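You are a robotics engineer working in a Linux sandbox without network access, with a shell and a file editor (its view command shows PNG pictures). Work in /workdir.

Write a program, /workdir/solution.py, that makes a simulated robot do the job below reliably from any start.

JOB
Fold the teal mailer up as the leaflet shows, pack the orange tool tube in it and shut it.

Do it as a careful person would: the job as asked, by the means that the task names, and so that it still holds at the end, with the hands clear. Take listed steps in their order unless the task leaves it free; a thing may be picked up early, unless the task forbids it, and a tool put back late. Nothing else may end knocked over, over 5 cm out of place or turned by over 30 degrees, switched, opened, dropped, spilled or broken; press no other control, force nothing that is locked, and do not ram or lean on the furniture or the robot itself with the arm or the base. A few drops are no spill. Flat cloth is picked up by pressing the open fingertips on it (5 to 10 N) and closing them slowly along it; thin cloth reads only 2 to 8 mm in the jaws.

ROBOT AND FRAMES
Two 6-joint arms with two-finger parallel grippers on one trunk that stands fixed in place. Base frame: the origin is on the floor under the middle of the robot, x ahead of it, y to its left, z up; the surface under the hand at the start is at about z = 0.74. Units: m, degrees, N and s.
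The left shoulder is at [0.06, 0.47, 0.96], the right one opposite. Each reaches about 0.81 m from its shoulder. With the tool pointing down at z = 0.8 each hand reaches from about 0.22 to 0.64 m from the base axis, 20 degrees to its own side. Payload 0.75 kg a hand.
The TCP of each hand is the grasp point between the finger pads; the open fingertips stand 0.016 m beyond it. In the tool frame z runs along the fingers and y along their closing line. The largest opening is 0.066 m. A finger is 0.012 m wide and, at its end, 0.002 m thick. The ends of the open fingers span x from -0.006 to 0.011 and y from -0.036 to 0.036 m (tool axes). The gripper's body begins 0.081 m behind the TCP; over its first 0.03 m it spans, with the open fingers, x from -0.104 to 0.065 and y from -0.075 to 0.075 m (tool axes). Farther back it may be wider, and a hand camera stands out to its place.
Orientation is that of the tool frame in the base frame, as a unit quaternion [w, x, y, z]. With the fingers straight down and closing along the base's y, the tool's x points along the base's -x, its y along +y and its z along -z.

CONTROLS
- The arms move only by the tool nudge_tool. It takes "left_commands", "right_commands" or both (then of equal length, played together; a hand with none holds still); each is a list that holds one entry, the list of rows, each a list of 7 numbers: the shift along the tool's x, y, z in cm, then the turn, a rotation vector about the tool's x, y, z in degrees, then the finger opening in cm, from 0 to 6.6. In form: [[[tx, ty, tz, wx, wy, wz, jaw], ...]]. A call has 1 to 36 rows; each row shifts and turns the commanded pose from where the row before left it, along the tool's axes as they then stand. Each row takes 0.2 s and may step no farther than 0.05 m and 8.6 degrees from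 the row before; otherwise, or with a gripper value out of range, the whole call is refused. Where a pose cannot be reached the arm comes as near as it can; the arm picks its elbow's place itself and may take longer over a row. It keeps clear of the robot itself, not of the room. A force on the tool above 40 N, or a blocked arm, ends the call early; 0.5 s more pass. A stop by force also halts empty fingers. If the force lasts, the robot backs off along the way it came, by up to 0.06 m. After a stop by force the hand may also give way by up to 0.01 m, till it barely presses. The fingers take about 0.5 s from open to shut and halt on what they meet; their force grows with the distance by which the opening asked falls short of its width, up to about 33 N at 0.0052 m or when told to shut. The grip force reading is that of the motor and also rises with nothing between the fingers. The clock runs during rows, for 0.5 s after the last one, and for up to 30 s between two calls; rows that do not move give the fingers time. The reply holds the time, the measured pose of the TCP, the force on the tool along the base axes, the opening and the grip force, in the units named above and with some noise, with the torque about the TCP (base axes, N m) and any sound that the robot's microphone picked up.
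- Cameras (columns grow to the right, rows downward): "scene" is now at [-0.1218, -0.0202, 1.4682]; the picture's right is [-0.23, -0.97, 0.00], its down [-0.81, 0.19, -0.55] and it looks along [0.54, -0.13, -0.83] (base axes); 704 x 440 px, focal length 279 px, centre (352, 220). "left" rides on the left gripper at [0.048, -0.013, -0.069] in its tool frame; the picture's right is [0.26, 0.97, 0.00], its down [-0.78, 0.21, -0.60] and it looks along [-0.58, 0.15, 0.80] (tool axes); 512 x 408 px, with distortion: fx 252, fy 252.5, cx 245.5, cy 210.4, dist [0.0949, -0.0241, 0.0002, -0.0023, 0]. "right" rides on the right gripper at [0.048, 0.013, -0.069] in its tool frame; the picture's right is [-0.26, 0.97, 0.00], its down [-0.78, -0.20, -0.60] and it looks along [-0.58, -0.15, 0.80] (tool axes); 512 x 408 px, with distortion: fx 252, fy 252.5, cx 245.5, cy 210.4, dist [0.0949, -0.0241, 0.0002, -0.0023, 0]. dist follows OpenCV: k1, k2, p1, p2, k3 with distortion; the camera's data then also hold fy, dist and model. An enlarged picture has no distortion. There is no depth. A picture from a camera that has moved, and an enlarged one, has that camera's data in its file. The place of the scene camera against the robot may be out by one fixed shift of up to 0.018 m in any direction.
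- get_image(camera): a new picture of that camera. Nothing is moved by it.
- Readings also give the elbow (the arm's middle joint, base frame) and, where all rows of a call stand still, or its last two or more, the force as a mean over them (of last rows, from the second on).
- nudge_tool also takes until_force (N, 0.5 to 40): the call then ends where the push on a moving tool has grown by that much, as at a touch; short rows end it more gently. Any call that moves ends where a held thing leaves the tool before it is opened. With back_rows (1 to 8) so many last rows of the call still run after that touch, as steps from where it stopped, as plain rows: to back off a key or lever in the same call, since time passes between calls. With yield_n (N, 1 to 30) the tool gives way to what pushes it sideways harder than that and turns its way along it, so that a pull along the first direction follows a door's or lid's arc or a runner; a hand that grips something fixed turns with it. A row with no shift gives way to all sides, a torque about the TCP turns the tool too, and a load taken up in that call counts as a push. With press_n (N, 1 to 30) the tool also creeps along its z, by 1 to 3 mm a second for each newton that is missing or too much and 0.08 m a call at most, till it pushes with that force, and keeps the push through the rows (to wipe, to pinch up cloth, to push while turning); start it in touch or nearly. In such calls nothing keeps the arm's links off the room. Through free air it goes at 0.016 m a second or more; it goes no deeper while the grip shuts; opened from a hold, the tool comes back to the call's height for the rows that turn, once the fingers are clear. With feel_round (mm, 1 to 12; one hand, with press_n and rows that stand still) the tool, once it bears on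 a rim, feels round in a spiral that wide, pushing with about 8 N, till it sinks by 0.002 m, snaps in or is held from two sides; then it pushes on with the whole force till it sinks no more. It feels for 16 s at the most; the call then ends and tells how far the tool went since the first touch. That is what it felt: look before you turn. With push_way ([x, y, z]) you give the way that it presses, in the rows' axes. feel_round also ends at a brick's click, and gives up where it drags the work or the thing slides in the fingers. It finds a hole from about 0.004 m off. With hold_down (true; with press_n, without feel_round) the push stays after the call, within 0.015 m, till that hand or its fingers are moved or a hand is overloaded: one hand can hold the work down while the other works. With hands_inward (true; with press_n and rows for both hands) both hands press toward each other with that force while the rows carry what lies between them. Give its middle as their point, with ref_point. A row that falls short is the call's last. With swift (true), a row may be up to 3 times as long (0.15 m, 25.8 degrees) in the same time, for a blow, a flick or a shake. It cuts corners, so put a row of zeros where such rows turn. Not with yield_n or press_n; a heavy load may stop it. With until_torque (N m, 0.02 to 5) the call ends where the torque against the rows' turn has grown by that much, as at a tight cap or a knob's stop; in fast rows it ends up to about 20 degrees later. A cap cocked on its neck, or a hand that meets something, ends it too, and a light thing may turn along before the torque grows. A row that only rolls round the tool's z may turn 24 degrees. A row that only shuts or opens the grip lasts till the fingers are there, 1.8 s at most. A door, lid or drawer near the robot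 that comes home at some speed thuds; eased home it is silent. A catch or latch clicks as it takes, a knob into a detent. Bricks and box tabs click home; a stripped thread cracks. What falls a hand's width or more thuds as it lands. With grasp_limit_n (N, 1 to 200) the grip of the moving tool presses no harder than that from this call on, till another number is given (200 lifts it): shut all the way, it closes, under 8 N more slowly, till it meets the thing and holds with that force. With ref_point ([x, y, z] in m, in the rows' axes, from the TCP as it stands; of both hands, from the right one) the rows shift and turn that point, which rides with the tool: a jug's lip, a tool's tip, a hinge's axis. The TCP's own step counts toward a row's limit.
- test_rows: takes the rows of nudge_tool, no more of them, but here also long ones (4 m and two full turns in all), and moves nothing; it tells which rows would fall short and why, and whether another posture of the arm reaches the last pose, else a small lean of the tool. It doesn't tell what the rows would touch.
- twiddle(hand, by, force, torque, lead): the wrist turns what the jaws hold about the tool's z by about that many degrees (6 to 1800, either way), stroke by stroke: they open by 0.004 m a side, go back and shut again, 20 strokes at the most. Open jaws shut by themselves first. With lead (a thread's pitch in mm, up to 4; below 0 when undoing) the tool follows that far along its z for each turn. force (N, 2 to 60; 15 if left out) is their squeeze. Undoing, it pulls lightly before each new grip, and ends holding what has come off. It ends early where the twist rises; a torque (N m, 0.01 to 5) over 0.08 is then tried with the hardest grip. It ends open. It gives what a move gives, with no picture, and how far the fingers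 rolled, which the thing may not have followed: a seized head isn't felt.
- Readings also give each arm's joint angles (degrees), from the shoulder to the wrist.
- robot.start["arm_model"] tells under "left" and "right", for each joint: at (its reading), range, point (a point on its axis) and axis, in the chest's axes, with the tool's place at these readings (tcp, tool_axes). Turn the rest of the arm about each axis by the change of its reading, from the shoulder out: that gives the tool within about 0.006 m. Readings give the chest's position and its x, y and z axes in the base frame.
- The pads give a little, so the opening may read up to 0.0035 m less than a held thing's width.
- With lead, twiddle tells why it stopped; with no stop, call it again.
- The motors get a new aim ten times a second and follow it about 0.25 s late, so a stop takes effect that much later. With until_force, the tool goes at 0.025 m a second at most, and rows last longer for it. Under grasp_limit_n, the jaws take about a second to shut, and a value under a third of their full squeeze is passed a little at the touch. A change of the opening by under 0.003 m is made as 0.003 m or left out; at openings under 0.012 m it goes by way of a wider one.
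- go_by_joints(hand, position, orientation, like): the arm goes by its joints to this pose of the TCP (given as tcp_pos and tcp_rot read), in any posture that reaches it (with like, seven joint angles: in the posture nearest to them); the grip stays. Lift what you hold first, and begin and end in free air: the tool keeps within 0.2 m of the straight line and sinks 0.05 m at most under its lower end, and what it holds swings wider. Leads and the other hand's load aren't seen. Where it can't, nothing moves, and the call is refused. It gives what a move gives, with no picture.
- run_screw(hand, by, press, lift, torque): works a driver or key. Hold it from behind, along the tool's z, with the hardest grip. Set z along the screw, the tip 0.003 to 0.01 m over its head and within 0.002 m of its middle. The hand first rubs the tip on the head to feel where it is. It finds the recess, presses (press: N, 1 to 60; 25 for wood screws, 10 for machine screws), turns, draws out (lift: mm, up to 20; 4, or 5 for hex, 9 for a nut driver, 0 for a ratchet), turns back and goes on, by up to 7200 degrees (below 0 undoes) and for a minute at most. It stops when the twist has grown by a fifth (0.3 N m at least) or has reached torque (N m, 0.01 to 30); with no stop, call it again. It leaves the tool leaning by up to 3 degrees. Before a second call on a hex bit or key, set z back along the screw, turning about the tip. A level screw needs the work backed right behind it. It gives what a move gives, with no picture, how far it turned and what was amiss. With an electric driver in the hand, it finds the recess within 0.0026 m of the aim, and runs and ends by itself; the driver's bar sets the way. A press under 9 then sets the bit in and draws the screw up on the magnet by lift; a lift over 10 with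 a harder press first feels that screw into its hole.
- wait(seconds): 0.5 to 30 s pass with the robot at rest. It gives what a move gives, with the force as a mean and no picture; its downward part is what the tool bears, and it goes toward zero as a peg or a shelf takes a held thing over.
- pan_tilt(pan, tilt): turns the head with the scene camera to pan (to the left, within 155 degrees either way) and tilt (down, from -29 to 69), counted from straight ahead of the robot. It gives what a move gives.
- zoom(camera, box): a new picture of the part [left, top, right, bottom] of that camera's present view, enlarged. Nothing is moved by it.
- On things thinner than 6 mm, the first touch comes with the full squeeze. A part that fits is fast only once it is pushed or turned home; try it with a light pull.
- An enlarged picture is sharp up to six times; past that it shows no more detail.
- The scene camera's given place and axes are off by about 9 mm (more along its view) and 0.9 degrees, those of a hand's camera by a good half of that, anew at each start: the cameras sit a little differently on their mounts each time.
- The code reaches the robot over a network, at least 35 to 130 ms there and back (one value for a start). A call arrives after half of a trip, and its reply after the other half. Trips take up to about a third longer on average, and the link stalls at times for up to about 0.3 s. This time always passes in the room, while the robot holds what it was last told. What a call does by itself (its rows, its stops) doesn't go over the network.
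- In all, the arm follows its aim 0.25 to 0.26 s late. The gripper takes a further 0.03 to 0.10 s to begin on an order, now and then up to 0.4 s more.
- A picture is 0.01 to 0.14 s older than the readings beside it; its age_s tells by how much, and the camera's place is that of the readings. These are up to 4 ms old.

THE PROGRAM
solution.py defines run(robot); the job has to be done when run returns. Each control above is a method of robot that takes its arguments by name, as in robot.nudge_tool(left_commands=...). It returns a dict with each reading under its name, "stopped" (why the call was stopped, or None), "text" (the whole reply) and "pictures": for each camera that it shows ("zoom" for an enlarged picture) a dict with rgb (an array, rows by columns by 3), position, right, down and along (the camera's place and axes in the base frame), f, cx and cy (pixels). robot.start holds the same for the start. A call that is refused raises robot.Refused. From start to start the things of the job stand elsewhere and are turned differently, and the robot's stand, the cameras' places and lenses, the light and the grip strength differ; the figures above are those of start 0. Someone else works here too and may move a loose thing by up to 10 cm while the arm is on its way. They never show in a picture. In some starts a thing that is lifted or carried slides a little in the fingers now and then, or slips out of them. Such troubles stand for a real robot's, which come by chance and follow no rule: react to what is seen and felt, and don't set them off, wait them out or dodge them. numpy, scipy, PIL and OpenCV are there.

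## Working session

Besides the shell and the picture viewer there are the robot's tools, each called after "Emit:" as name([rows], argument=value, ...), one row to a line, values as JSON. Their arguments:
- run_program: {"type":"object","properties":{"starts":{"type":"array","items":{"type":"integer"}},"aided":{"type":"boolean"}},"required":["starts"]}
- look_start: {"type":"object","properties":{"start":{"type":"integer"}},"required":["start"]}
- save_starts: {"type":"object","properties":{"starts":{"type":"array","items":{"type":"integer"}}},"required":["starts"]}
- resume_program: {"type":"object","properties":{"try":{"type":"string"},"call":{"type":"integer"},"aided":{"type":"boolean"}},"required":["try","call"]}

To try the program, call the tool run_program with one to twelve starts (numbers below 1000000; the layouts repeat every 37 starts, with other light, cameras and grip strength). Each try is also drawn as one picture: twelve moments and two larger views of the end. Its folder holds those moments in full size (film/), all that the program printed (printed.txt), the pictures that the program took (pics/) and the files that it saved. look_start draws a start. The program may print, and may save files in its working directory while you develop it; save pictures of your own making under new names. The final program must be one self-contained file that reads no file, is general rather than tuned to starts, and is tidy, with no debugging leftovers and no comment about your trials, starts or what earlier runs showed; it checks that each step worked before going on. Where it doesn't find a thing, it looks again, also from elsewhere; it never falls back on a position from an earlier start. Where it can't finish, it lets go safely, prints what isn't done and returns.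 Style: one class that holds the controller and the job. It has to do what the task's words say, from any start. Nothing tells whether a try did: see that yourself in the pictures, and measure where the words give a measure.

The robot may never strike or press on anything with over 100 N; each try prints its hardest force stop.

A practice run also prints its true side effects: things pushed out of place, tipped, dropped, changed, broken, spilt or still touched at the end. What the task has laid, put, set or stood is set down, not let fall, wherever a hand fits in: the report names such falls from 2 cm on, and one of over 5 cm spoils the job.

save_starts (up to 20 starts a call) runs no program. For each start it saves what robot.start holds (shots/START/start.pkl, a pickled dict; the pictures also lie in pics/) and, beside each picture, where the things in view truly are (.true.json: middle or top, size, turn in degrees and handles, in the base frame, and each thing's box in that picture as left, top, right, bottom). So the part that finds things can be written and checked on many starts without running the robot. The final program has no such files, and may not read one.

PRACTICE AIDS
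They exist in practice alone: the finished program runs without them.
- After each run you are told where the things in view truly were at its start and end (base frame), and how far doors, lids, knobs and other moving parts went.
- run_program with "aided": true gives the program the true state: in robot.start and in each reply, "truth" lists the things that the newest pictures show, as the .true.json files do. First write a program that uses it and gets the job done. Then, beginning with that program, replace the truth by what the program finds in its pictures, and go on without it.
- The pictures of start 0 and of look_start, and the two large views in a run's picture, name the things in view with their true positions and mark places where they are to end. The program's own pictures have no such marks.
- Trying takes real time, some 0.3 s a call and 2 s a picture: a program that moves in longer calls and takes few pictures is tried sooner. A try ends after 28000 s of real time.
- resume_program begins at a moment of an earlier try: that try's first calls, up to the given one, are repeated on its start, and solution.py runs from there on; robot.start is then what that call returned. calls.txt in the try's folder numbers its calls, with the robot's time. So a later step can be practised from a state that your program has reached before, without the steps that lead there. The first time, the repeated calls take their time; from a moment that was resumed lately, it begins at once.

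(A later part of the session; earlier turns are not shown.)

Emit:
run_program(starts=[197,198,199,200,201,202,203,204,205,207,214,221], aided=false)

```text
start 197: the program ran to its end; ended at 1012 s after 559 calls; force stops 0; side effects: none; picture: runs/102_start197/film.png
truly, at the start (base frame, m): teal mailer middle [0.392, -0.112, 0.741], turned -127.0 degrees; orange tool tube middle [0.545, 0.103, 0.753], turned 5.0 degrees; teal mailer inside top [0.395, -0.114, 0.743], turned -127.0 degrees; teal mailer right back ear middle [0.389, -0.253, 0.741], turned to 0.0 degrees (shut 90.0, open 0.0); teal mailer right outer wall middle [0.32, -0.208, 0.741], turned to -0.0 degrees (shut 90.0, open 0.0); teal mailer back wall middle [0.459, -0.162, 0.741], turned to -0.0 degrees (shut 90.0, open 0.0); teal mailer right wall top middle [0.302, -0.232, 0.741], turned to 0.0 degrees (shut 90.0, open 0.0); teal mailer right lid wing middle [0.464, -0.292, 0.741], turned to 0.0 degrees (shut 90.0, open 0.0); teal mailer right inner wall middle [0.285, -0.256, 0.741], turned to 0.0 degrees (shut 90.0, open 0.0); teal mailer lid middle [0.524, -0.21, 0.741], turned to -0.0 degrees (shut 90.0, open 0.0); teal mailer right front ear middle [0.258, -0.155, 0.741], turned to -0.0 degrees (shut 90.0, open 0.0); teal mailer left front ear middle [0.395, 0.029, 0.741], turned to -0.0 degrees (shut 90.0, open 0.0); teal mailer front wall middle [0.326, -0.062, 0.741], turned to 0.0 degrees (shut 90.0, open 0.0); teal mailer left back ear middle [0.526, -0.069, 0.741], turned to 0.0 degrees (shut 90.0, open 0.0); teal mailer tuck flap middle [0.586, -0.257, 0.741], turned to -0.0 degrees (shut 90.0, open 0.0); teal mailer left lid wing middle [0.585,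 -0.13, 0.741], turned to 0.0 degrees (shut 90.0, open 0.0)
truly, at the end (base frame, m): teal mailer middle [0.397, 0.009, 0.741], turned -87.0 degrees; teal mailer inside top [0.401, 0.009, 0.743], turned -87.0 degrees; teal mailer right wall top middle [0.402, -0.081, 0.794], turned to 93.3 degrees (shut 90.0, open 0.0); teal mailer left wall top middle [0.391, 0.099, 0.794], turned to 93.4 degrees (shut 90.0, open 0.0); pin block middle [0.478, 0.535, 0.752], turned -90.0 degrees; teal mailer left back ear middle [0.422, 0.1, 0.766], turned to 89.5 degrees (shut 90.0, open 0.0); teal mailer left outer wall middle [0.391, 0.102, 0.768], turned to 89.5 degrees (shut 90.0, open 0.0); teal mailer right outer wall middle [0.402, -0.085, 0.768], turned to 89.5 degrees (shut 90.0, open 0.0); teal mailer left inner wall middle [0.391, 0.095, 0.768], turned to 85.8 degrees (shut 90.0, open 0.0); teal mailer left lid wing middle [0.392, 0.088, 0.773], turned to 98.3 degrees (shut 90.0, open 0.0); teal mailer right lid wing middle [0.401, -0.071, 0.773], turned to 97.9 degrees (shut 90.0, open 0.0); teal mailer right inner wall middle [0.402, -0.078, 0.768], turned to 85.9 degrees (shut 90.0, open 0.0); teal mailer left front ear middle [0.359, 0.097, 0.767], turned to 89.5 degrees (shut 90.0, open 0.0); teal mailer right front ear middle [0.37, -0.083, 0.767], turned to 89.5 degrees (shut 90.0, open 0.0); teal mailer lid middle [0.397, 0.009, 0.792], turned to 91.1 degrees (shut 90.0, open 0.0); yellow hose plug middle [0.474, -0.489, 0.747], turned 0.0 degrees
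truly, parts that move: teal mailer right back ear turns from 90 (shut) to 0 (open) degrees: 0 at the start, -27.8 to 172 on the way, 89.5 at the end; teal mailer right outer wall turns from 90 (shut) to 0 (open) degrees: -0 at the start, -0.1 to 90.5 on the way, 89.5 at the end; teal mailer back wall turns from 90 (shut) to 0 (open) degrees: -0 at the start, -0 to 148.1 on the way, 91.2 at the end; teal mailer right wall top turns from 90 (shut) to 0 (open) degrees: 0 at the start, -0.4 to 99.4 on the way, 93.3 at the end; teal mailer right lid wing turns from 90 (shut) to 0 (open) degrees: 0 at the start, -3 to 172 on the way, 97.9 at the end; teal mailer right inner wall turns from 90 (shut) to 0 (open) degrees: 0 at the start, -0.1 to 112.1 on the way, 85.9 at the end; teal mailer lid turns from 90 (shut) to 0 (open) degrees: -0 at the start, -5.8 to 91.2 on the way, 91.1 at the end; teal mailer right front ear turns from 90 (shut) to 0 (open) degrees: -0 at the start, -63.2 to 172 on the way, 89.5 at the end
While trying to slide the mailer: a hand fell short of its way
The mailer is folded, packed and shut.

start 198: the program ran to its end; ended at 998 s after 557 calls; force stops 0; side effects: none; picture: runs/102_start198/film.png
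truly, at the start (base frame, m): teal mailer middle [0.259, 0.133, 0.742], turned -53.0 degrees; orange tool tube middle [0.494, 0.275, 0.756], turned -32.0 degrees; teal mailer inside top [0.262, 0.136, 0.743], turned -53.0 degrees; teal mailer right front ear middle [0.264, -0.008, 0.742], turned to 0.0 degrees (shut 90.0, open 0.0); teal mailer right outer wall middle [0.332, 0.038, 0.742], turned to 0.0 degrees (shut 90.0, open 0.0); teal mailer right wall top middle [0.35, 0.014, 0.742], turned to -0.0 degrees (shut 90.0, open 0.0); teal mailer right inner wall middle [0.368, -0.009, 0.742], turned to -0.0 degrees (shut 90.0, open 0.0); teal mailer front wall middle [0.193, 0.083, 0.742], turned to 0.0 degrees (shut 90.0, open 0.0); teal mailer right back ear middle [0.393, 0.092, 0.742], turned to 0.0 degrees (shut 90.0, open 0.0); teal mailer back wall middle [0.325, 0.184, 0.742], turned to 0.0 degrees (shut 90.0, open 0.0); teal mailer right lid wing middle [0.452, 0.154, 0.742], turned to 0.0 degrees (shut 90.0, open 0.0); teal mailer left lid wing middle [0.329, 0.314, 0.742], turned to -0.0 degrees (shut 90.0, open 0.0); teal mailer left outer wall middle [0.186, 0.228, 0.742], turned to -0.0 degrees (shut 90.0, open 0.0); teal mailer lid middle [0.389, 0.233, 0.742], turned to 0.0 degrees (shut 90.0, open 0.0); pin block middle [0.378, 0.685, 0.752], turned -90.0 degrees; teal mailer left back ear middle [0.254, 0.274, 0.742], turned to -0.0 degrees (shut 90.0, open 0.0)
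truly, at the end (base frame, m): teal mailer middle [0.384, 0.036, 0.741], turned -88.0 degrees; teal mailer inside top [0.388, 0.036, 0.743], turned -88.0 degrees; teal mailer left wall top middle [0.382, 0.126, 0.794], turned to 93.1 degrees (shut 90.0, open 0.0); teal mailer left back ear middle [0.413, 0.127, 0.766], turned to 89.5 degrees (shut 90.0, open 0.0); teal mailer left outer wall middle [0.382, 0.129, 0.768], turned to 89.5 degrees (shut 90.0, open 0.0); teal mailer left lid wing middle [0.383, 0.115, 0.773], turned to 98.4 degrees (shut 90.0, open 0.0); teal mailer left inner wall middle [0.382, 0.122, 0.768], turned to 86.1 degrees (shut 90.0, open 0.0); teal mailer left front ear middle [0.35, 0.125, 0.767], turned to 89.5 degrees (shut 90.0, open 0.0); yellow hose plug middle [0.374, -0.339, 0.747], turned 0.0 degrees; teal mailer lid middle [0.385, 0.036, 0.792], turned to 91.4 degrees (shut 90.0, open 0.0); teal mailer back wall middle [0.44, 0.037, 0.768], turned to 90.9 degrees (shut 90.0, open 0.0); blue hose plug middle [0.329, -0.344, 0.747], turned 0.0 degrees; teal mailer right wall top middle [0.387, -0.054, 0.794], turned to 93.1 degrees (shut 90.0, open 0.0); teal mailer right back ear middle [0.418, -0.053, 0.766], turned to 89.5 degrees (shut 90.0, open 0.0); red hose plug middle [0.284, -0.319, 0.747], turned 0.0 degrees; teal mailer right outer wall middle [0.387, -0.058, 0.768], turned to 89.5 degrees (shut 90.0, open 0.0)
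truly, parts that move: teal mailer right front ear turns from 90 (shut) to 0 (open) degrees: 0 at the start, -50.5 to 172 on the way, 89.5 at the end; teal mailer right outer wall turns from 90 (shut) to 0 (open) degrees: 0 at the start, -0.1 to 90.5 on the way, 89.5 at the end; teal mailer right wall top turns from 90 (shut) to 0 (open) degrees: -0 at the start, -0.4 to 99.4 on the way, 93.1 at the end; teal mailer right inner wall turns from 90 (shut) to 0 (open) degrees: -0 at the start, -0.1 to 114.2 on the way, 86.1 at the end; teal mailer front wall turns from 90 (shut) to 0 (open) degrees: 0 at the start, 0 to 154.3 on the way, 89.3 at the end; teal mailer right back ear turns from 90 (shut) to 0 (open) degrees: 0 at the start, -37.8 to 172 on the way, 89.5 at the end; teal mailer back wall turns from 90 (shut) to 0 (open) degrees: 0 at the start, 0 to 150.4 on the way, 90.9 at the end; teal mailer right lid wing turns from 90 (shut) to 0 (open) degrees: 0 at the start, -1.6 to 172 on the way, 98.3 at the end
The mailer is folded, packed and shut.

start 199: the program ran to its end; ended at 998 s after 543 calls; force stops 0; side effects: none; picture: runs/102_start199/film.png
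truly, at the start (base frame, m): teal mailer middle [0.283, -0.068, 0.741], turned -117.0 degrees; orange tool tube middle [0.497, 0.087, 0.753], turned -16.0 degrees; teal mailer inside top [0.286, -0.07, 0.743], turned -117.0 degrees; teal mailer back wall middle [0.357, -0.107, 0.741], turned to -0.0 degrees (shut 90.0, open 0.0); teal mailer right back ear middle [0.303, -0.208, 0.741], turned to 0.0 degrees (shut 90.0, open 0.0); teal mailer right outer wall middle [0.228, -0.175, 0.741], turned to -0.0 degrees (shut 90.0, open 0.0); teal mailer lid middle [0.429, -0.144, 0.741], turned to -0.0 degrees (shut 90.0, open 0.0); teal mailer right lid wing middle [0.383, -0.234, 0.741], turned to 0.0 degrees (shut 90.0, open 0.0); teal mailer right wall top middle [0.214, -0.201, 0.741], turned to 0.0 degrees (shut 90.0, open 0.0); teal mailer right inner wall middle [0.2, -0.227, 0.741], turned to 0.0 degrees (shut 90.0, open 0.0); teal mailer front wall middle [0.209, -0.03, 0.741], turned to 0.0 degrees (shut 90.0, open 0.0); teal mailer left back ear middle [0.408, -0.004, 0.741], turned to 0.0 degrees (shut 90.0, open 0.0); teal mailer left inner wall middle [0.365, 0.091, 0.741], turned to 0.0 degrees (shut 90.0, open 0.0); teal mailer left wall top middle [0.352, 0.065, 0.741], turned to 0.0 degrees (shut 90.0, open 0.0); teal mailer left lid wing middle [0.476, -0.055, 0.741], turned to 0.0 degrees (shut 90.0, open 0.0); teal mailer left outer wall middle [0.338, 0.038, 0.741], turned to -0.0 degrees (shut 90.0, open 0.0)
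truly, at the end (base frame, m): teal mailer middle [0.396, 0.021, 0.741], turned -88.0 degrees; teal mailer inside top [0.4, 0.021, 0.743], turned -88.0 degrees; teal mailer left wall top middle [0.393, 0.111, 0.794], turned to 92.5 degrees (shut 90.0, open 0.0); teal mailer left back ear middle [0.424, 0.112, 0.766], turned to 89.5 degrees (shut 90.0, open 0.0); teal mailer left outer wall middle [0.393, 0.115, 0.768], turned to 89.5 degrees (shut 90.0, open 0.0); teal mailer right wall top middle [0.399, -0.069, 0.794], turned to 93.8 degrees (shut 90.0, open 0.0); teal mailer left inner wall middle [0.393, 0.108, 0.768], turned to 86.8 degrees (shut 90.0, open 0.0); teal mailer left lid wing middle [0.393, 0.101, 0.773], turned to 98.0 degrees (shut 90.0, open 0.0); teal mailer left front ear middle [0.361, 0.11, 0.767], turned to 89.5 degrees (shut 90.0, open 0.0); teal mailer right back ear middle [0.431, -0.068, 0.766], turned to 89.5 degrees (shut 90.0, open 0.0); teal mailer right outer wall middle [0.4, -0.072, 0.768], turned to 89.5 degrees (shut 90.0, open 0.0); teal mailer right inner wall middle [0.399, -0.065, 0.768], turned to 85.4 degrees (shut 90.0, open 0.0); teal mailer right lid wing middle [0.399, -0.058, 0.773], turned to 98.5 degrees (shut 90.0, open 0.0); yellow hose plug middle [0.374, -0.439, 0.747], turned 0.0 degrees; teal mailer right front ear middle [0.367, -0.07, 0.767], turned to 89.5 degrees (shut 90.0, open 0.0); leaflet middle [0.689, -0.05, 0.873], turned -86.0 degrees
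truly, parts that move: teal mailer back wall turns from 90 (shut) to 0 (open) degrees: -0 at the start, -0 to 149.9 on the way, 91.1 at the end; teal mailer right back ear turns from 90 (shut) to 0 (open) degrees: 0 at the start, -35.1 to 172 on the way, 89.5 at the end; teal mailer right outer wall turns from 90 (shut) to 0 (open) degrees: -0 at the start, -0.1 to 90.5 on the way, 89.5 at the end; teal mailer lid turns from 90 (shut) to 0 (open) degrees: -0 at the start, -6 to 91.2 on the way, 91.2 at the end; teal mailer right lid wing turns from 90 (shut) to 0 (open) degrees: 0 at the start, -1.8 to 172 on the way, 98.5 at the end; teal mailer right wall top turns from 90 (shut) to 0 (open) degrees: 0 at the start, -0.3 to 99.3 on the way, 93.8 at the end; teal mailer right inner wall turns from 90 (shut) to 0 (open) degrees: 0 at the start, 0 to 106.5 on the way, 85.4 at the end; teal mailer front wall turns from 90 (shut) to 0 (open) degrees: 0 at the start, 0 to 152.1 on the way, 89.3 at the end
The mailer is folded, packed and shut.

start 200: the program ran to its end; ended at 984 s after 555 calls; force stops 0; side effects: none; picture: runs/102_start200/film.png
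truly, at the start (base frame, m): teal mailer middle [0.352, 0.02, 0.741], turned -104.0 degrees; orange tool tube middle [0.561, 0.126, 0.755], turned -156.0 degrees; teal mailer inside top [0.356, 0.019, 0.743], turned -104.0 degrees; teal mailer right outer wall middle [0.324, -0.097, 0.741], turned to 0.0 degrees (shut 90.0, open 0.0); teal mailer right wall top middle [0.316, -0.126, 0.741], turned to 0.0 degrees (shut 90.0, open 0.0); teal mailer right inner wall middle [0.309, -0.155, 0.741], turned to 0.0 degrees (shut 90.0, open 0.0); teal mailer right back ear middle [0.404, -0.111, 0.741], turned to 0.0 degrees (shut 90.0, open 0.0); teal mailer right front ear middle [0.245, -0.072, 0.741], turned to -0.0 degrees (shut 90.0, open 0.0); teal mailer back wall middle [0.433, 0.0, 0.741], turned to -0.0 degrees (shut 90.0, open 0.0); teal mailer front wall middle [0.272, 0.039, 0.742], turned to 0.0 degrees (shut 90.0, open 0.0); teal mailer right lid wing middle [0.489, -0.118, 0.742], turned to -0.0 degrees (shut 90.0, open 0.0); teal mailer lid middle [0.512, -0.02, 0.742], turned to 0.0 degrees (shut 90.0, open 0.0); teal mailer left front ear middle [0.3, 0.15, 0.742], turned to -0.0 degrees (shut 90.0, open 0.0); teal mailer left wall top middle [0.388, 0.165, 0.741], turned to -0.0 degrees (shut 90.0, open 0.0); teal mailer left outer wall middle [0.381, 0.136, 0.741], turned to 0.0 degrees (shut 90.0, open 0.0); teal mailer left inner wall middle [0.395, 0.194, 0.741], turned to -0.0 degrees (shut 90.0, open 0.0)
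truly, at the end (base frame, m): teal mailer middle [0.393, 0.019, 0.741], turned -88.0 degrees; teal mailer inside top [0.397, 0.019, 0.743], turned -88.0 degrees; teal mailer left wall top middle [0.39, 0.109, 0.795], turned to 89.2 degrees (shut 90.0, open 0.0); teal mailer left back ear middle [0.422, 0.11, 0.766], turned to 89.5 degrees (shut 90.0, open 0.0); teal mailer left outer wall middle [0.39, 0.112, 0.768], turned to 89.5 degrees (shut 90.0, open 0.0); teal mailer left inner wall middle [0.391, 0.105, 0.769], turned to 90.0 degrees (shut 90.0, open 0.0); teal mailer left lid wing middle [0.391, 0.098, 0.773], turned to 98.0 degrees (shut 90.0, open 0.0); teal mailer right wall top middle [0.396, -0.071, 0.794], turned to 93.3 degrees (shut 90.0, open 0.0); teal mailer left front ear middle [0.358, 0.108, 0.767], turned to 89.5 degrees (shut 90.0, open 0.0); teal mailer right outer wall middle [0.396, -0.075, 0.768], turned to 89.5 degrees (shut 90.0, open 0.0); yellow hose plug middle [0.474, -0.439, 0.747], turned 0.0 degrees; teal mailer right lid wing middle [0.396, -0.061, 0.773], turned to 98.2 degrees (shut 90.0, open 0.0); teal mailer right inner wall middle [0.396, -0.068, 0.768], turned to 85.9 degrees (shut 90.0, open 0.0); red hose plug middle [0.384, -0.419, 0.747], turned 0.0 degrees; blue hose plug middle [0.429, -0.444, 0.747], turned 0.0 degrees; teal mailer right front ear middle [0.364, -0.072, 0.767], turned to 89.5 degrees (shut 90.0, open 0.0)
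truly, parts that move: teal mailer right outer wall turns from 90 (shut) to 0 (open) degrees: 0 at the start, -0.1 to 90.5 on the way, 89.5 at the end; teal mailer right wall top turns from 90 (shut) to 0 (open) degrees: 0 at the start, -0.3 to 99.1 on the way, 93.3 at the end; teal mailer right inner wall turns from 90 (shut) to 0 (open) degrees: 0 at the start, -1.1 to 113.4 on the way, 85.9 at the end; teal mailer right back ear turns from 90 (shut) to 0 (open) degrees: 0 at the start, -32.6 to 172 on the way, 89.5 at the end; teal mailer right front ear turns from 90 (shut) to 0 (open) degrees: -0 at the start, -50.6 to 172 on the way, 89.5 at the end; teal mailer back wall turns from 90 (shut) to 0 (open) degrees: -0 at the start, -0 to 149.3 on the way, 90.9 at the end; teal mailer front wall turns from 90 (shut) to 0 (open) degrees: 0 at the start, 0 to 154.2 on the way, 89.3 at the end; teal mailer right lid wing turns from 90 (shut) to 0 (open) degrees: -0 at the start, -2.6 to 172 on the way, 98.2 at the end
The mailer is folded, packed and shut.

start 201: the program ran to its end; ended at 978 s after 536 calls; force stops 0; side effects: none; picture: runs/102_start201/film.png
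truly, at the start (base frame, m): teal mailer middle [0.241, -0.035, 0.742], turned -66.0 degrees; orange tool tube middle [0.45, 0.14, 0.755], turned -14.0 degrees; teal mailer inside top [0.245, -0.033, 0.743], turned -66.0 degrees; teal mailer left lid wing middle [0.352, 0.125, 0.742], turned to 0.0 degrees (shut 90.0, open 0.0); teal mailer left back ear middle [0.27, 0.103, 0.742], turned to 0.0 degrees (shut 90.0, open 0.0); teal mailer lid middle [0.392, 0.031, 0.742], turned to 0.0 degrees (shut 90.0, open 0.0); teal mailer back wall middle [0.318, -0.001, 0.742], turned to 0.0 degrees (shut 90.0, open 0.0); teal mailer tuck flap middle [0.463, 0.063, 0.742], turned to -0.1 degrees (shut 90.0, open 0.0); teal mailer left outer wall middle [0.193, 0.075, 0.742], turned to 0.0 degrees (shut 90.0, open 0.0); teal mailer right outer wall middle [0.29, -0.145, 0.742], turned to -0.0 degrees (shut 90.0, open 0.0); teal mailer right wall top middle [0.302, -0.172, 0.742], turned to -0.0 degrees (shut 90.0, open 0.0); teal mailer right front ear middle [0.213, -0.172, 0.742], turned to -0.0 degrees (shut 90.0, open 0.0); teal mailer right inner wall middle [0.313, -0.199, 0.742], turned to -0.0 degrees (shut 90.0, open 0.0); teal mailer right lid wing middle [0.434, -0.061, 0.742], turned to -0.0 degrees (shut 90.0, open 0.0); teal mailer right back ear middle [0.362, -0.107, 0.742], turned to -0.0 degrees (shut 90.0, open 0.0); teal mailer front wall middle [0.166, -0.068, 0.742], turned to 0.0 degrees (shut 90.0, open 0.0)
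truly, at the end (base frame, m): teal mailer middle [0.394, 0.02, 0.741], turned -88.0 degrees; teal mailer inside top [0.398, 0.02, 0.743], turned -88.0 degrees; teal mailer left wall top middle [0.391, 0.11, 0.795], turned to 86.9 degrees (shut 90.0, open 0.0); teal mailer left back ear middle [0.423, 0.111, 0.766], turned to 89.5 degrees (shut 90.0, open 0.0); teal mailer left outer wall middle [0.391, 0.113, 0.768], turned to 89.5 degrees (shut 90.0, open 0.0); teal mailer left inner wall middle [0.392, 0.106, 0.769], turned to 92.4 degrees (shut 90.0, open 0.0); teal mailer left lid wing middle [0.392, 0.099, 0.773], turned to 98.3 degrees (shut 90.0, open 0.0); teal mailer right wall top middle [0.397, -0.07, 0.794], turned to 92.7 degrees (shut 90.0, open 0.0); leaflet middle [0.699, -0.107, 0.873], turned -87.0 degrees; teal mailer left front ear middle [0.359, 0.109, 0.767], turned to 89.5 degrees (shut 90.0, open 0.0); teal mailer right back ear middle [0.428, -0.069, 0.766], turned to 89.5 degrees (shut 90.0, open 0.0); teal mailer right outer wall middle [0.397, -0.074, 0.768], turned to 89.5 degrees (shut 90.0, open 0.0); yellow hose plug middle [0.374, -0.439, 0.747], turned 0.0 degrees; teal mailer right inner wall middle [0.397, -0.067, 0.768], turned to 86.5 degrees (shut 90.0, open 0.0); teal mailer right lid wing middle [0.397, -0.06, 0.773], turned to 98.0 degrees (shut 90.0, open 0.0); teal mailer right front ear middle [0.365, -0.071, 0.767], turned to 89.5 degrees (shut 90.0, open 0.0)
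truly, parts that move: teal mailer left lid wing turns from 90 (shut) to 0 (open) degrees: 0 at the start, -4.3 to 172 on the way, 98.3 at the end; teal mailer left back ear turns from 90 (shut) to 0 (open) degrees: 0 at the start, -34.5 to 172 on the way, 89.5 at the end; teal mailer lid turns from 90 (shut) to 0 (open) degrees: 0 at the start, -6.1 to 91.2 on the way, 91.2 at the end; teal mailer back wall turns from 90 (shut) to 0 (open) degrees: 0 at the start, 0 to 149.7 on the way, 91.2 at the end; teal mailer tuck flap turns from 90 (shut) to 0 (open) degrees: -0.1 at the start, -0.2 to 119.8 on the way, 88.3 at the end; teal mailer left outer wall turns from 90 (shut) to 0 (open) degrees: 0 at the start, 0 to 90.7 on the way, 89.5 at the end; teal mailer right outer wall turns from 90 (shut) to 0 (open) degrees: -0 at the start, -0.1 to 90.5 on the way, 89.5 at the end; teal mailer right wall top turns from 90 (shut) to 0 (open) degrees: -0 at the start, -0.3 to 99.3 on the way, 92.7 at the end
The mailer is folded, packed and shut.

start 202: the program ran to its end; ended at 953 s after 542 calls; force stops 0; side effects: none; picture: runs/102_start202/film.png
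truly, at the start (base frame, m): teal mailer middle [0.332, 0.087, 0.741], turned -93.0 degrees; orange tool tube middle [0.519, 0.212, 0.755], turned 0.0 degrees; teal mailer inside top [0.336, 0.087, 0.743], turned -93.0 degrees; teal mailer right outer wall middle [0.325, -0.032, 0.741], turned to -0.0 degrees (shut 90.0, open 0.0); teal mailer right front ear middle [0.244, -0.022, 0.741], turned to 0.0 degrees (shut 90.0, open 0.0); teal mailer right wall top middle [0.323, -0.062, 0.741], turned to 0.0 degrees (shut 90.0, open 0.0); teal mailer right inner wall middle [0.321, -0.091, 0.741], turned to 0.0 degrees (shut 90.0, open 0.0); teal mailer front wall middle [0.25, 0.092, 0.741], turned to 0.0 degrees (shut 90.0, open 0.0); teal mailer right back ear middle [0.407, -0.032, 0.741], turned to -0.0 degrees (shut 90.0, open 0.0); teal mailer back wall middle [0.415, 0.082, 0.741], turned to 0.0 degrees (shut 90.0, open 0.0); teal mailer left inner wall middle [0.343, 0.266, 0.741], turned to 0.0 degrees (shut 90.0, open 0.0); teal mailer left wall top middle [0.341, 0.237, 0.741], turned to 0.0 degrees (shut 90.0, open 0.0); teal mailer left outer wall middle [0.34, 0.207, 0.741], turned to 0.0 degrees (shut 90.0, open 0.0); teal mailer right lid wing middle [0.492, -0.024, 0.741], turned to 0.0 degrees (shut 90.0, open 0.0); teal mailer left back ear middle [0.421, 0.197, 0.742], turned to 0.0 degrees (shut 90.0, open 0.0); teal mailer left front ear middle [0.258, 0.207, 0.741], turned to -0.0 degrees (shut 90.0, open 0.0)
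truly, at the end (base frame, m): teal mailer middle [0.392, -0.006, 0.741], turned -88.0 degrees; teal mailer inside top [0.396, -0.006, 0.743], turned -88.0 degrees; teal mailer left wall top middle [0.389, 0.084, 0.794], turned to 93.0 degrees (shut 90.0, open 0.0); teal mailer right wall top middle [0.396, -0.096, 0.794], turned to 93.4 degrees (shut 90.0, open 0.0); teal mailer left back ear middle [0.42, 0.085, 0.766], turned to 89.5 degrees (shut 90.0, open 0.0); teal mailer left outer wall middle [0.389, 0.087, 0.768], turned to 89.5 degrees (shut 90.0, open 0.0); yellow hose plug middle [0.424, -0.389, 0.747], turned 0.0 degrees; teal mailer left inner wall middle [0.389, 0.08, 0.768], turned to 86.2 degrees (shut 90.0, open 0.0); teal mailer left lid wing middle [0.389, 0.073, 0.773], turned to 98.1 degrees (shut 90.0, open 0.0); teal mailer right outer wall middle [0.396, -0.1, 0.768], turned to 89.5 degrees (shut 90.0, open 0.0); teal mailer right lid wing middle [0.395, -0.085, 0.773], turned to 98.2 degrees (shut 90.0, open 0.0); teal mailer right inner wall middle [0.395, -0.093, 0.768], turned to 85.8 degrees (shut 90.0, open 0.0); teal mailer left front ear middle [0.357, 0.083, 0.767], turned to 89.5 degrees (shut 90.0, open 0.0); blue hose plug middle [0.379, -0.394, 0.747], turned 0.0 degrees; teal mailer right front ear middle [0.364, -0.098, 0.767], turned to 89.5 degrees (shut 90.0, open 0.0); red hose plug middle [0.334, -0.369, 0.747], turned 0.0 degrees
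truly, parts that move: teal mailer right outer wall turns from 90 (shut) to 0 (open) degrees: -0 at the start, -0.1 to 90.5 on the way, 89.5 at the end; teal mailer right front ear turns from 90 (shut) to 0 (open) degrees: 0 at the start, -43.5 to 172 on the way, 89.5 at the end; teal mailer right wall top turns from 90 (shut) to 0 (open) degrees: 0 at the start, -0.3 to 99.3 on the way, 93.4 at the end; teal mailer right inner wall turns from 90 (shut) to 0 (open) degrees: 0 at the start, 0 to 110.3 on the way, 85.8 at the end; teal mailer front wall turns from 90 (shut) to 0 (open) degrees: 0 at the start, 0 to 152.1 on the way, 89.4 at the end; teal mailer right back ear turns from 90 (shut) to 0 (open) degrees: -0 at the start, -30.2 to 172 on the way, 89.5 at the end; teal mailer back wall turns from 90 (shut) to 0 (open) degrees: 0 at the start, 0 to 148.7 on the way, 90.9 at the end; teal mailer left inner wall turns from 90 (shut) to 0 (open) degrees: 0 at the start, -1 to 111.2 on the way, 86.2 at the end
The mailer is folded, packed and shut.

start 203: the program ran to its end; ended at 975 s after 553 calls; force stops 0; side effects: none; picture: runs/102_start203/film.png
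truly, at the start (base frame, m): teal mailer middle [0.322, -0.048, 0.741], turned -89.0 degrees; orange tool tube middle [0.538, 0.152, 0.753], turned -7.0 degrees; teal mailer inside top [0.326, -0.048, 0.743], turned -89.0 degrees; teal mailer right outer wall middle [0.325, -0.168, 0.741], turned to -0.0 degrees (shut 90.0, open 0.0); teal mailer right wall top middle [0.325, -0.198, 0.741], turned to 0.0 degrees (shut 90.0, open 0.0); teal mailer right front ear middle [0.243, -0.165, 0.741], turned to -0.0 degrees (shut 90.0, open 0.0); teal mailer right inner wall middle [0.326, -0.228, 0.741], turned to 0.0 degrees (shut 90.0, open 0.0); teal mailer left wall top middle [0.319, 0.101, 0.741], turned to 0.0 degrees (shut 90.0, open 0.0); teal mailer left inner wall middle [0.319, 0.131, 0.741], turned to 0.0 degrees (shut 90.0, open 0.0); teal mailer left front ear middle [0.238, 0.065, 0.741], turned to -0.0 degrees (shut 90.0, open 0.0); teal mailer left outer wall middle [0.32, 0.072, 0.741], turned to -0.0 degrees (shut 90.0, open 0.0); teal mailer right back ear middle [0.406, -0.161, 0.741], turned to 0.0 degrees (shut 90.0, open 0.0); teal mailer front wall middle [0.24, -0.05, 0.741], turned to -0.0 degrees (shut 90.0, open 0.0); teal mailer back wall middle [0.406, -0.047, 0.741], turned to -0.0 degrees (shut 90.0, open 0.0); teal mailer left back ear middle [0.402, 0.068, 0.741], turned to 0.0 degrees (shut 90.0, open 0.0); teal mailer right lid wing middle [0.49, -0.146, 0.741], turned to 0.0 degrees (shut 90.0, open 0.0)
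truly, at the end (base frame, m): teal mailer middle [0.39, 0.02, 0.741], turned -88.0 degrees; teal mailer inside top [0.394, 0.02, 0.743], turned -88.0 degrees; teal mailer left wall top middle [0.387, 0.11, 0.794], turned to 93.0 degrees (shut 90.0, open 0.0); teal mailer left back ear middle [0.418, 0.112, 0.766], turned to 89.5 degrees (shut 90.0, open 0.0); teal mailer left outer wall middle [0.386, 0.114, 0.768], turned to 89.5 degrees (shut 90.0, open 0.0); teal mailer left inner wall middle [0.387, 0.106, 0.768], turned to 86.2 degrees (shut 90.0, open 0.0); teal mailer left lid wing middle [0.387, 0.099, 0.773], turned to 98.2 degrees (shut 90.0, open 0.0); teal mailer right wall top middle [0.394, -0.07, 0.794], turned to 93.3 degrees (shut 90.0, open 0.0); teal mailer left front ear middle [0.354, 0.109, 0.767], turned to 89.5 degrees (shut 90.0, open 0.0); yellow hose plug middle [0.475, -0.439, 0.747], turned 0.0 degrees; red hose plug middle [0.385, -0.419, 0.747], turned 0.0 degrees; blue hose plug middle [0.43, -0.444, 0.747], turned 0.0 degrees; teal mailer right outer wall middle [0.394, -0.073, 0.768], turned to 89.5 degrees (shut 90.0, open 0.0); teal mailer right lid wing middle [0.394, -0.059, 0.773], turned to 97.8 degrees (shut 90.0, open 0.0); teal mailer right inner wall middle [0.394, -0.066, 0.768], turned to 85.9 degrees (shut 90.0, open 0.0); teal mailer right front ear middle [0.362, -0.071, 0.767], turned to 89.5 degrees (shut 90.0, open 0.0)
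truly, parts that move: teal mailer right outer wall turns from 90 (shut) to 0 (open) degrees: -0 at the start, -0.1 to 90.5 on the way, 89.5 at the end; teal mailer right wall top turns from 90 (shut) to 0 (open) degrees: 0 at the start, -0.3 to 99.2 on the way, 93.3 at the end; teal mailer right front ear turns from 90 (shut) to 0 (open) degrees: -0 at the start, -54.4 to 172 on the way, 89.5 at the end; teal mailer right inner wall turns from 90 (shut) to 0 (open) degrees: 0 at the start, 0 to 109.6 on the way, 85.9 at the end; teal mailer left wall top turns from 90 (shut) to 0 (open) degrees: 0 at the start, -0.4 to 98.3 on the way, 93 at the end; teal mailer left inner wall turns from 90 (shut) to 0 (open) degrees: 0 at the start, -0.4 to 109.5 on the way, 86.2 at the end; teal mailer left front ear turns from 90 (shut) to 0 (open) degrees: -0 at the start, -54.4 to 172 on the way, 89.5 at the end; teal mailer left outer wall turns from 90 (shut) to 0 (open) degrees: -0 at the start, -0.1 to 90.6 on the way, 89.5 at the end
The mailer is folded, packed and shut.

start 204: the program ran to its end; ended at 994 s after 550 calls; force stops 0; side effects: none; picture: runs/102_start204/film.png
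truly, at the start (base frame, m): teal mailer middle [0.332, -0.124, 0.741], turned -103.0 degrees; orange tool tube middle [0.501, 0.038, 0.753], turned -56.0 degrees; teal mailer inside top [0.336, -0.125, 0.743], turned -103.0 degrees; teal mailer left inner wall middle [0.373, 0.05, 0.741], turned to 0.0 degrees (shut 90.0, open 0.0); teal mailer right lid wing middle [0.47, -0.261, 0.741], turned to 0.0 degrees (shut 90.0, open 0.0); teal mailer left wall top middle [0.366, 0.021, 0.741], turned to 0.0 degrees (shut 90.0, open 0.0); teal mailer right back ear middle [0.386, -0.255, 0.741], turned to 0.0 degrees (shut 90.0, open 0.0); teal mailer left outer wall middle [0.36, -0.008, 0.741], turned to -0.0 degrees (shut 90.0, open 0.0); teal mailer left front ear middle [0.279, 0.006, 0.741], turned to -0.0 degrees (shut 90.0, open 0.0); teal mailer lid middle [0.492, -0.162, 0.741], turned to -0.0 degrees (shut 90.0, open 0.0); teal mailer right wall top middle [0.298, -0.27, 0.741], turned to 0.0 degrees (shut 90.0, open 0.0); teal mailer left back ear middle [0.438, -0.032, 0.741], turned to 0.0 degrees (shut 90.0, open 0.0); teal mailer right outer wall middle [0.305, -0.241, 0.741], turned to -0.0 degrees (shut 90.0, open 0.0); teal mailer right inner wall middle [0.291, -0.299, 0.741], turned to 0.0 degrees (shut 90.0, open 0.0); teal mailer back wall middle [0.413, -0.143, 0.741], turned to -0.0 degrees (shut 90.0, open 0.0); teal mailer tuck flap middle [0.568, -0.18, 0.741], turned to -0.0 degrees (shut 90.0, open 0.0)
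truly, at the end (base frame, m): teal mailer middle [0.394, -0.002, 0.741], turned -87.0 degrees; teal mailer inside top [0.398, -0.002, 0.743], turned -87.0 degrees; pin block middle [0.428, 0.485, 0.752], turned -90.0 degrees; teal mailer right wall top middle [0.399, -0.093, 0.794], turned to 93.1 degrees (shut 90.0, open 0.0); teal mailer left wall top middle [0.39, 0.088, 0.794], turned to 93.0 degrees (shut 90.0, open 0.0); leaflet middle [0.732, -0.21, 0.873], turned -82.0 degrees; teal mailer right back ear middle [0.43, -0.091, 0.766], turned to 89.5 degrees (shut 90.0, open 0.0); teal mailer right outer wall middle [0.399, -0.096, 0.768], turned to 89.5 degrees (shut 90.0, open 0.0); teal mailer left back ear middle [0.421, 0.089, 0.766], turned to 89.5 degrees (shut 90.0, open 0.0); teal mailer right lid wing middle [0.399, -0.082, 0.773], turned to 98.4 degrees (shut 90.0, open 0.0); teal mailer right inner wall middle [0.399, -0.089, 0.768], turned to 86.2 degrees (shut 90.0, open 0.0); teal mailer left outer wall middle [0.39, 0.091, 0.768], turned to 89.5 degrees (shut 90.0, open 0.0); teal mailer left inner wall middle [0.39, 0.084, 0.768], turned to 86.2 degrees (shut 90.0, open 0.0); teal mailer left lid wing middle [0.391, 0.077, 0.773], turned to 98.6 degrees (shut 90.0, open 0.0); teal mailer right front ear middle [0.367, -0.094, 0.767], turned to 89.5 degrees (shut 90.0, open 0.0); teal mailer left front ear middle [0.358, 0.086, 0.767], turned to 89.5 degrees (shut 90.0, open 0.0)
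truly, parts that move: teal mailer left inner wall turns from 90 (shut) to 0 (open) degrees: 0 at the start, 0 to 108.4 on the way, 86.2 at the end; teal mailer right lid wing turns from 90 (shut) to 0 (open) degrees: 0 at the start, -1.9 to 172 on the way, 98.4 at the end; teal mailer left wall top turns from 90 (shut) to 0 (open) degrees: 0 at the start, -0.3 to 98.1 on the way, 93 at the end; teal mailer right back ear turns from 90 (shut) to 0 (open) degrees: 0 at the start, -32.6 to 172 on the way, 89.5 at the end; teal mailer left outer wall turns from 90 (shut) to 0 (open) degrees: -0 at the start, -0.1 to 90.6 on the way, 89.5 at the end; teal mailer left front ear turns from 90 (shut) to 0 (open) degrees: -0 at the start, -30.8 to 172 on the way, 89.5 at the end; teal mailer lid turns from 90 (shut) to 0 (open) degrees: -0 at the start, -4.7 to 91.5 on the way, 91.4 at the end; teal mailer right wall top turns from 90 (shut) to 0 (open) degrees: 0 at the start, -0.3 to 99.4 on the way, 93.1 at the end
The mailer is folded, packed and shut.

start 205: the program ran to its end; ended at 951 s after 548 calls; force stops 0; side effects: none; picture: runs/102_start205/film.png
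truly, at the start (base frame, m): teal mailer middle [0.337, -0.145, 0.741], turned -68.0 degrees; orange tool tube middle [0.509, 0.063, 0.753], turned 171.0 degrees; teal mailer inside top [0.341, -0.143, 0.743], turned -68.0 degrees; teal mailer right outer wall middle [0.383, -0.256, 0.741], turned to -0.0 degrees (shut 90.0, open 0.0); teal mailer right wall top middle [0.394, -0.283, 0.741], turned to 0.0 degrees (shut 90.0, open 0.0); teal mailer right back ear middle [0.456, -0.22, 0.741], turned to 0.0 degrees (shut 90.0, open 0.0); teal mailer right inner wall middle [0.405, -0.31, 0.741], turned to 0.0 degrees (shut 90.0, open 0.0); teal mailer right front ear middle [0.305, -0.282, 0.741], turned to -0.0 degrees (shut 90.0, open 0.0); teal mailer left back ear middle [0.369, -0.008, 0.741], turned to 0.0 degrees (shut 90.0, open 0.0); teal mailer right lid wing middle [0.529, -0.175, 0.741], turned to 0.0 degrees (shut 90.0, open 0.0); teal mailer left inner wall middle [0.269, 0.021, 0.741], turned to 0.0 degrees (shut 90.0, open 0.0); teal mailer left wall top middle [0.28, -0.006, 0.741], turned to 0.0 degrees (shut 90.0, open 0.0); teal mailer back wall middle [0.414, -0.113, 0.741], turned to -0.0 degrees (shut 90.0, open 0.0); teal mailer left outer wall middle [0.291, -0.034, 0.741], turned to -0.0 degrees (shut 90.0, open 0.0); teal mailer left lid wing middle [0.451, 0.012, 0.741], turned to 0.0 degrees (shut 90.0, open 0.0); teal mailer front wall middle [0.26, -0.176, 0.741], turned to 0.0 degrees (shut 90.0, open 0.0)
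truly, at the end (base frame, m): teal mailer middle [0.4, 0.001, 0.741], turned -88.0 degrees; teal mailer inside top [0.404, 0.001, 0.743], turned -88.0 degrees; teal mailer right wall top middle [0.404, -0.089, 0.794], turned to 93.3 degrees (shut 90.0, open 0.0); teal mailer left wall top middle [0.397, 0.091, 0.794], turned to 92.9 degrees (shut 90.0, open 0.0); pin block middle [0.428, 0.535, 0.752], turned -90.0 degrees; leaflet middle [0.734, -0.22, 0.873], turned -86.0 degrees; teal mailer left back ear middle [0.428, 0.092, 0.766], turned to 89.5 degrees (shut 90.0, open 0.0); teal mailer left outer wall middle [0.396, 0.094, 0.768], turned to 89.5 degrees (shut 90.0, open 0.0); teal mailer right outer wall middle [0.404, -0.093, 0.768], turned to 89.5 degrees (shut 90.0, open 0.0); teal mailer left inner wall middle [0.397, 0.087, 0.768], turned to 86.4 degrees (shut 90.0, open 0.0); teal mailer right lid wing middle [0.404, -0.079, 0.773], turned to 97.8 degrees (shut 90.0, open 0.0); teal mailer left lid wing middle [0.397, 0.08, 0.773], turned to 98.1 degrees (shut 90.0, open 0.0); teal mailer right inner wall middle [0.404, -0.086, 0.768], turned to 85.9 degrees (shut 90.0, open 0.0); teal mailer left front ear middle [0.365, 0.09, 0.767], turned to 89.5 degrees (shut 90.0, open 0.0); teal mailer right front ear middle [0.372, -0.091, 0.767], turned to 89.5 degrees (shut 90.0, open 0.0); teal mailer lid middle [0.401, 0.001, 0.792], turned to 91.4 degrees (shut 90.0, open 0.0)
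truly, parts that move: teal mailer right outer wall turns from 90 (shut) to 0 (open) degrees: -0 at the start, -0.1 to 90.5 on the way, 89.5 at the end; teal mailer right wall top turns from 90 (shut) to 0 (open) degrees: 0 at the start, -0.4 to 99.4 on the way, 93.3 at the end; teal mailer right back ear turns from 90 (shut) to 0 (open) degrees: 0 at the start, -32.7 to 172 on the way, 89.5 at the end; teal mailer right inner wall turns from 90 (shut) to 0 (open) degrees: 0 at the start, 0 to 112.1 on the way, 85.9 at the end; teal mailer right front ear turns from 90 (shut) to 0 (open) degrees: -0 at the start, -28.7 to 172 on the way, 89.5 at the end; teal mailer left back ear turns from 90 (shut) to 0 (open) degrees: 0 at the start, -32.6 to 172 on the way, 89.5 at the end; teal mailer right lid wing turns from 90 (shut) to 0 (open) degrees: 0 at the start, -1.9 to 172 on the way, 97.8 at the end; teal mailer left inner wall turns from 90 (shut) to 0 (open) degrees: 0 at the start, -1.5 to 115 on the way, 86.4 at the end
The mailer is folded, packed and shut.

start 207: the program ran to its end; ended at 1012 s after 576 calls; force stops 0; side effects: none; picture: runs/102_start207/film.png
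truly, at the start (base frame, m): teal mailer middle [0.307, 0.081, 0.741], turned -98.0 degrees; orange tool tube middle [0.518, 0.226, 0.753], turned -155.0 degrees; teal mailer inside top [0.311, 0.08, 0.743], turned -98.0 degrees; teal mailer right back ear middle [0.372, -0.044, 0.741], turned to 0.0 degrees (shut 90.0, open 0.0); teal mailer right outer wall middle [0.29, -0.038, 0.741], turned to -0.0 degrees (shut 90.0, open 0.0); teal mailer right wall top middle [0.286, -0.068, 0.741], turned to 0.0 degrees (shut 90.0, open 0.0); teal mailer right inner wall middle [0.282, -0.097, 0.741], turned to 0.0 degrees (shut 90.0, open 0.0); teal mailer right lid wing middle [0.457, -0.043, 0.741], turned to 0.0 degrees (shut 90.0, open 0.0); teal mailer back wall middle [0.39, 0.069, 0.741], turned to -0.0 degrees (shut 90.0, open 0.0); teal mailer left inner wall middle [0.333, 0.258, 0.741], turned to 0.0 degrees (shut 90.0, open 0.0); teal mailer right front ear middle [0.21, -0.021, 0.741], turned to -0.0 degrees (shut 90.0, open 0.0); teal mailer left wall top middle [0.329, 0.229, 0.741], turned to 0.0 degrees (shut 90.0, open 0.0); teal mailer lid middle [0.47, 0.057, 0.741], turned to -0.0 degrees (shut 90.0, open 0.0); teal mailer left outer wall middle [0.325, 0.199, 0.741], turned to -0.0 degrees (shut 90.0, open 0.0); teal mailer left back ear middle [0.405, 0.182, 0.741], turned to 0.0 degrees (shut 90.0, open 0.0); teal mailer front wall middle [0.225, 0.093, 0.741], turned to 0.0 degrees (shut 90.0, open 0.0)
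truly, at the end (base frame, m): teal mailer middle [0.385, 0.048, 0.741], turned -87.0 degrees; orange tool tube middle [0.38, 0.049, 0.756], turned -87.0 degrees; teal mailer inside top [0.389, 0.048, 0.743], turned -87.0 degrees; teal mailer left wall top middle [0.38, 0.138, 0.794], turned to 91.5 degrees (shut 90.0, open 0.0); teal mailer left back ear middle [0.411, 0.139, 0.766], turned to 89.5 degrees (shut 90.0, open 0.0); teal mailer left outer wall middle [0.38, 0.141, 0.768], turned to 89.5 degrees (shut 90.0, open 0.0); yellow hose plug middle [0.425, -0.339, 0.747], turned 0.0 degrees; teal mailer left lid wing middle [0.381, 0.127, 0.773], turned to 98.1 degrees (shut 90.0, open 0.0); teal mailer left inner wall middle [0.38, 0.134, 0.768], turned to 87.7 degrees (shut 90.0, open 0.0); blue hose plug middle [0.38, -0.344, 0.747], turned 0.0 degrees; teal mailer left front ear middle [0.348, 0.136, 0.767], turned to 89.5 degrees (shut 90.0, open 0.0); red hose plug middle [0.335, -0.319, 0.747], turned 0.0 degrees; teal mailer lid middle [0.386, 0.048, 0.792], turned to 91.2 degrees (shut 90.0, open 0.0); teal mailer back wall middle [0.441, 0.051, 0.768], turned to 91.1 degrees (shut 90.0, open 0.0); teal mailer right wall top middle [0.391, -0.042, 0.794], turned to 93.4 degrees (shut 90.0, open 0.0); teal mailer right back ear middle [0.422, -0.041, 0.766], turned to 89.5 degrees (shut 90.0, open 0.0)
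truly, parts that move: teal mailer right back ear turns from 90 (shut) to 0 (open) degrees: 0 at the start, -28.6 to 172 on the way, 89.5 at the end; teal mailer right outer wall turns from 90 (shut) to 0 (open) degrees: -0 at the start, -0.1 to 90.5 on the way, 89.5 at the end; teal mailer right wall top turns from 90 (shut) to 0 (open) degrees: 0 at the start, -0.2 to 99.3 on the way, 93.4 at the end; teal mailer right inner wall turns from 90 (shut) to 0 (open) degrees: 0 at the start, 0 to 106.7 on the way, 85.9 at the end; teal mailer right lid wing turns from 90 (shut) to 0 (open) degrees: 0 at the start, -2.1 to 172 on the way, 98.1 at the end; teal mailer back wall turns from 90 (shut) to 0 (open) degrees: -0 at the start, -0 to 148.3 on the way, 91.1 at the end; teal mailer left inner wall turns from 90 (shut) to 0 (open) degrees: 0 at the start, -1 to 116.3 on the way, 87.7 at the end; teal mailer right front ear turns from 90 (shut) to 0 (open) degrees: -0 at the start, -53.4 to 172 on the way, 89.5 at the end
While trying to pack the tube: the tube may have been moved
The mailer is folded, packed and shut.

start 214: the program ran to its end; ended at 1006 s after 550 calls; force stops 0; side effects: none; picture: runs/102_start214/film.png
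truly, at the start (base frame, m): teal mailer middle [0.258, -0.033, 0.742], turned -78.0 degrees; orange tool tube middle [0.434, 0.098, 0.756], turned 180.0 degrees; teal mailer inside top [0.262, -0.033, 0.743], turned -78.0 degrees; teal mailer left lid wing middle [0.399, 0.1, 0.741], turned to -0.0 degrees (shut 90.0, open 0.0); teal mailer left back ear middle [0.314, 0.096, 0.742], turned to 0.0 degrees (shut 90.0, open 0.0); teal mailer left inner wall middle [0.221, 0.142, 0.742], turned to -0.0 degrees (shut 90.0, open 0.0); teal mailer left wall top middle [0.227, 0.113, 0.742], turned to -0.0 degrees (shut 90.0, open 0.0); teal mailer lid middle [0.419, 0.0, 0.741], turned to 0.0 degrees (shut 90.0, open 0.0); teal mailer left outer wall middle [0.233, 0.084, 0.742], turned to 0.0 degrees (shut 90.0, open 0.0); teal mailer back wall middle [0.339, -0.016, 0.742], turned to -0.0 degrees (shut 90.0, open 0.0); teal mailer tuck flap middle [0.495, 0.017, 0.741], turned to 0.0 degrees (shut 90.0, open 0.0); teal mailer right outer wall middle [0.283, -0.151, 0.742], turned to -0.0 degrees (shut 90.0, open 0.0); teal mailer right wall top middle [0.289, -0.18, 0.742], turned to -0.0 degrees (shut 90.0, open 0.0); teal mailer right front ear middle [0.201, -0.162, 0.742], turned to -0.0 degrees (shut 90.0, open 0.0); teal mailer right back ear middle [0.361, -0.129, 0.742], turned to -0.0 degrees (shut 90.0, open 0.0); teal mailer right inner wall middle [0.295, -0.209, 0.742], turned to -0.0 degrees (shut 90.0, open 0.0)
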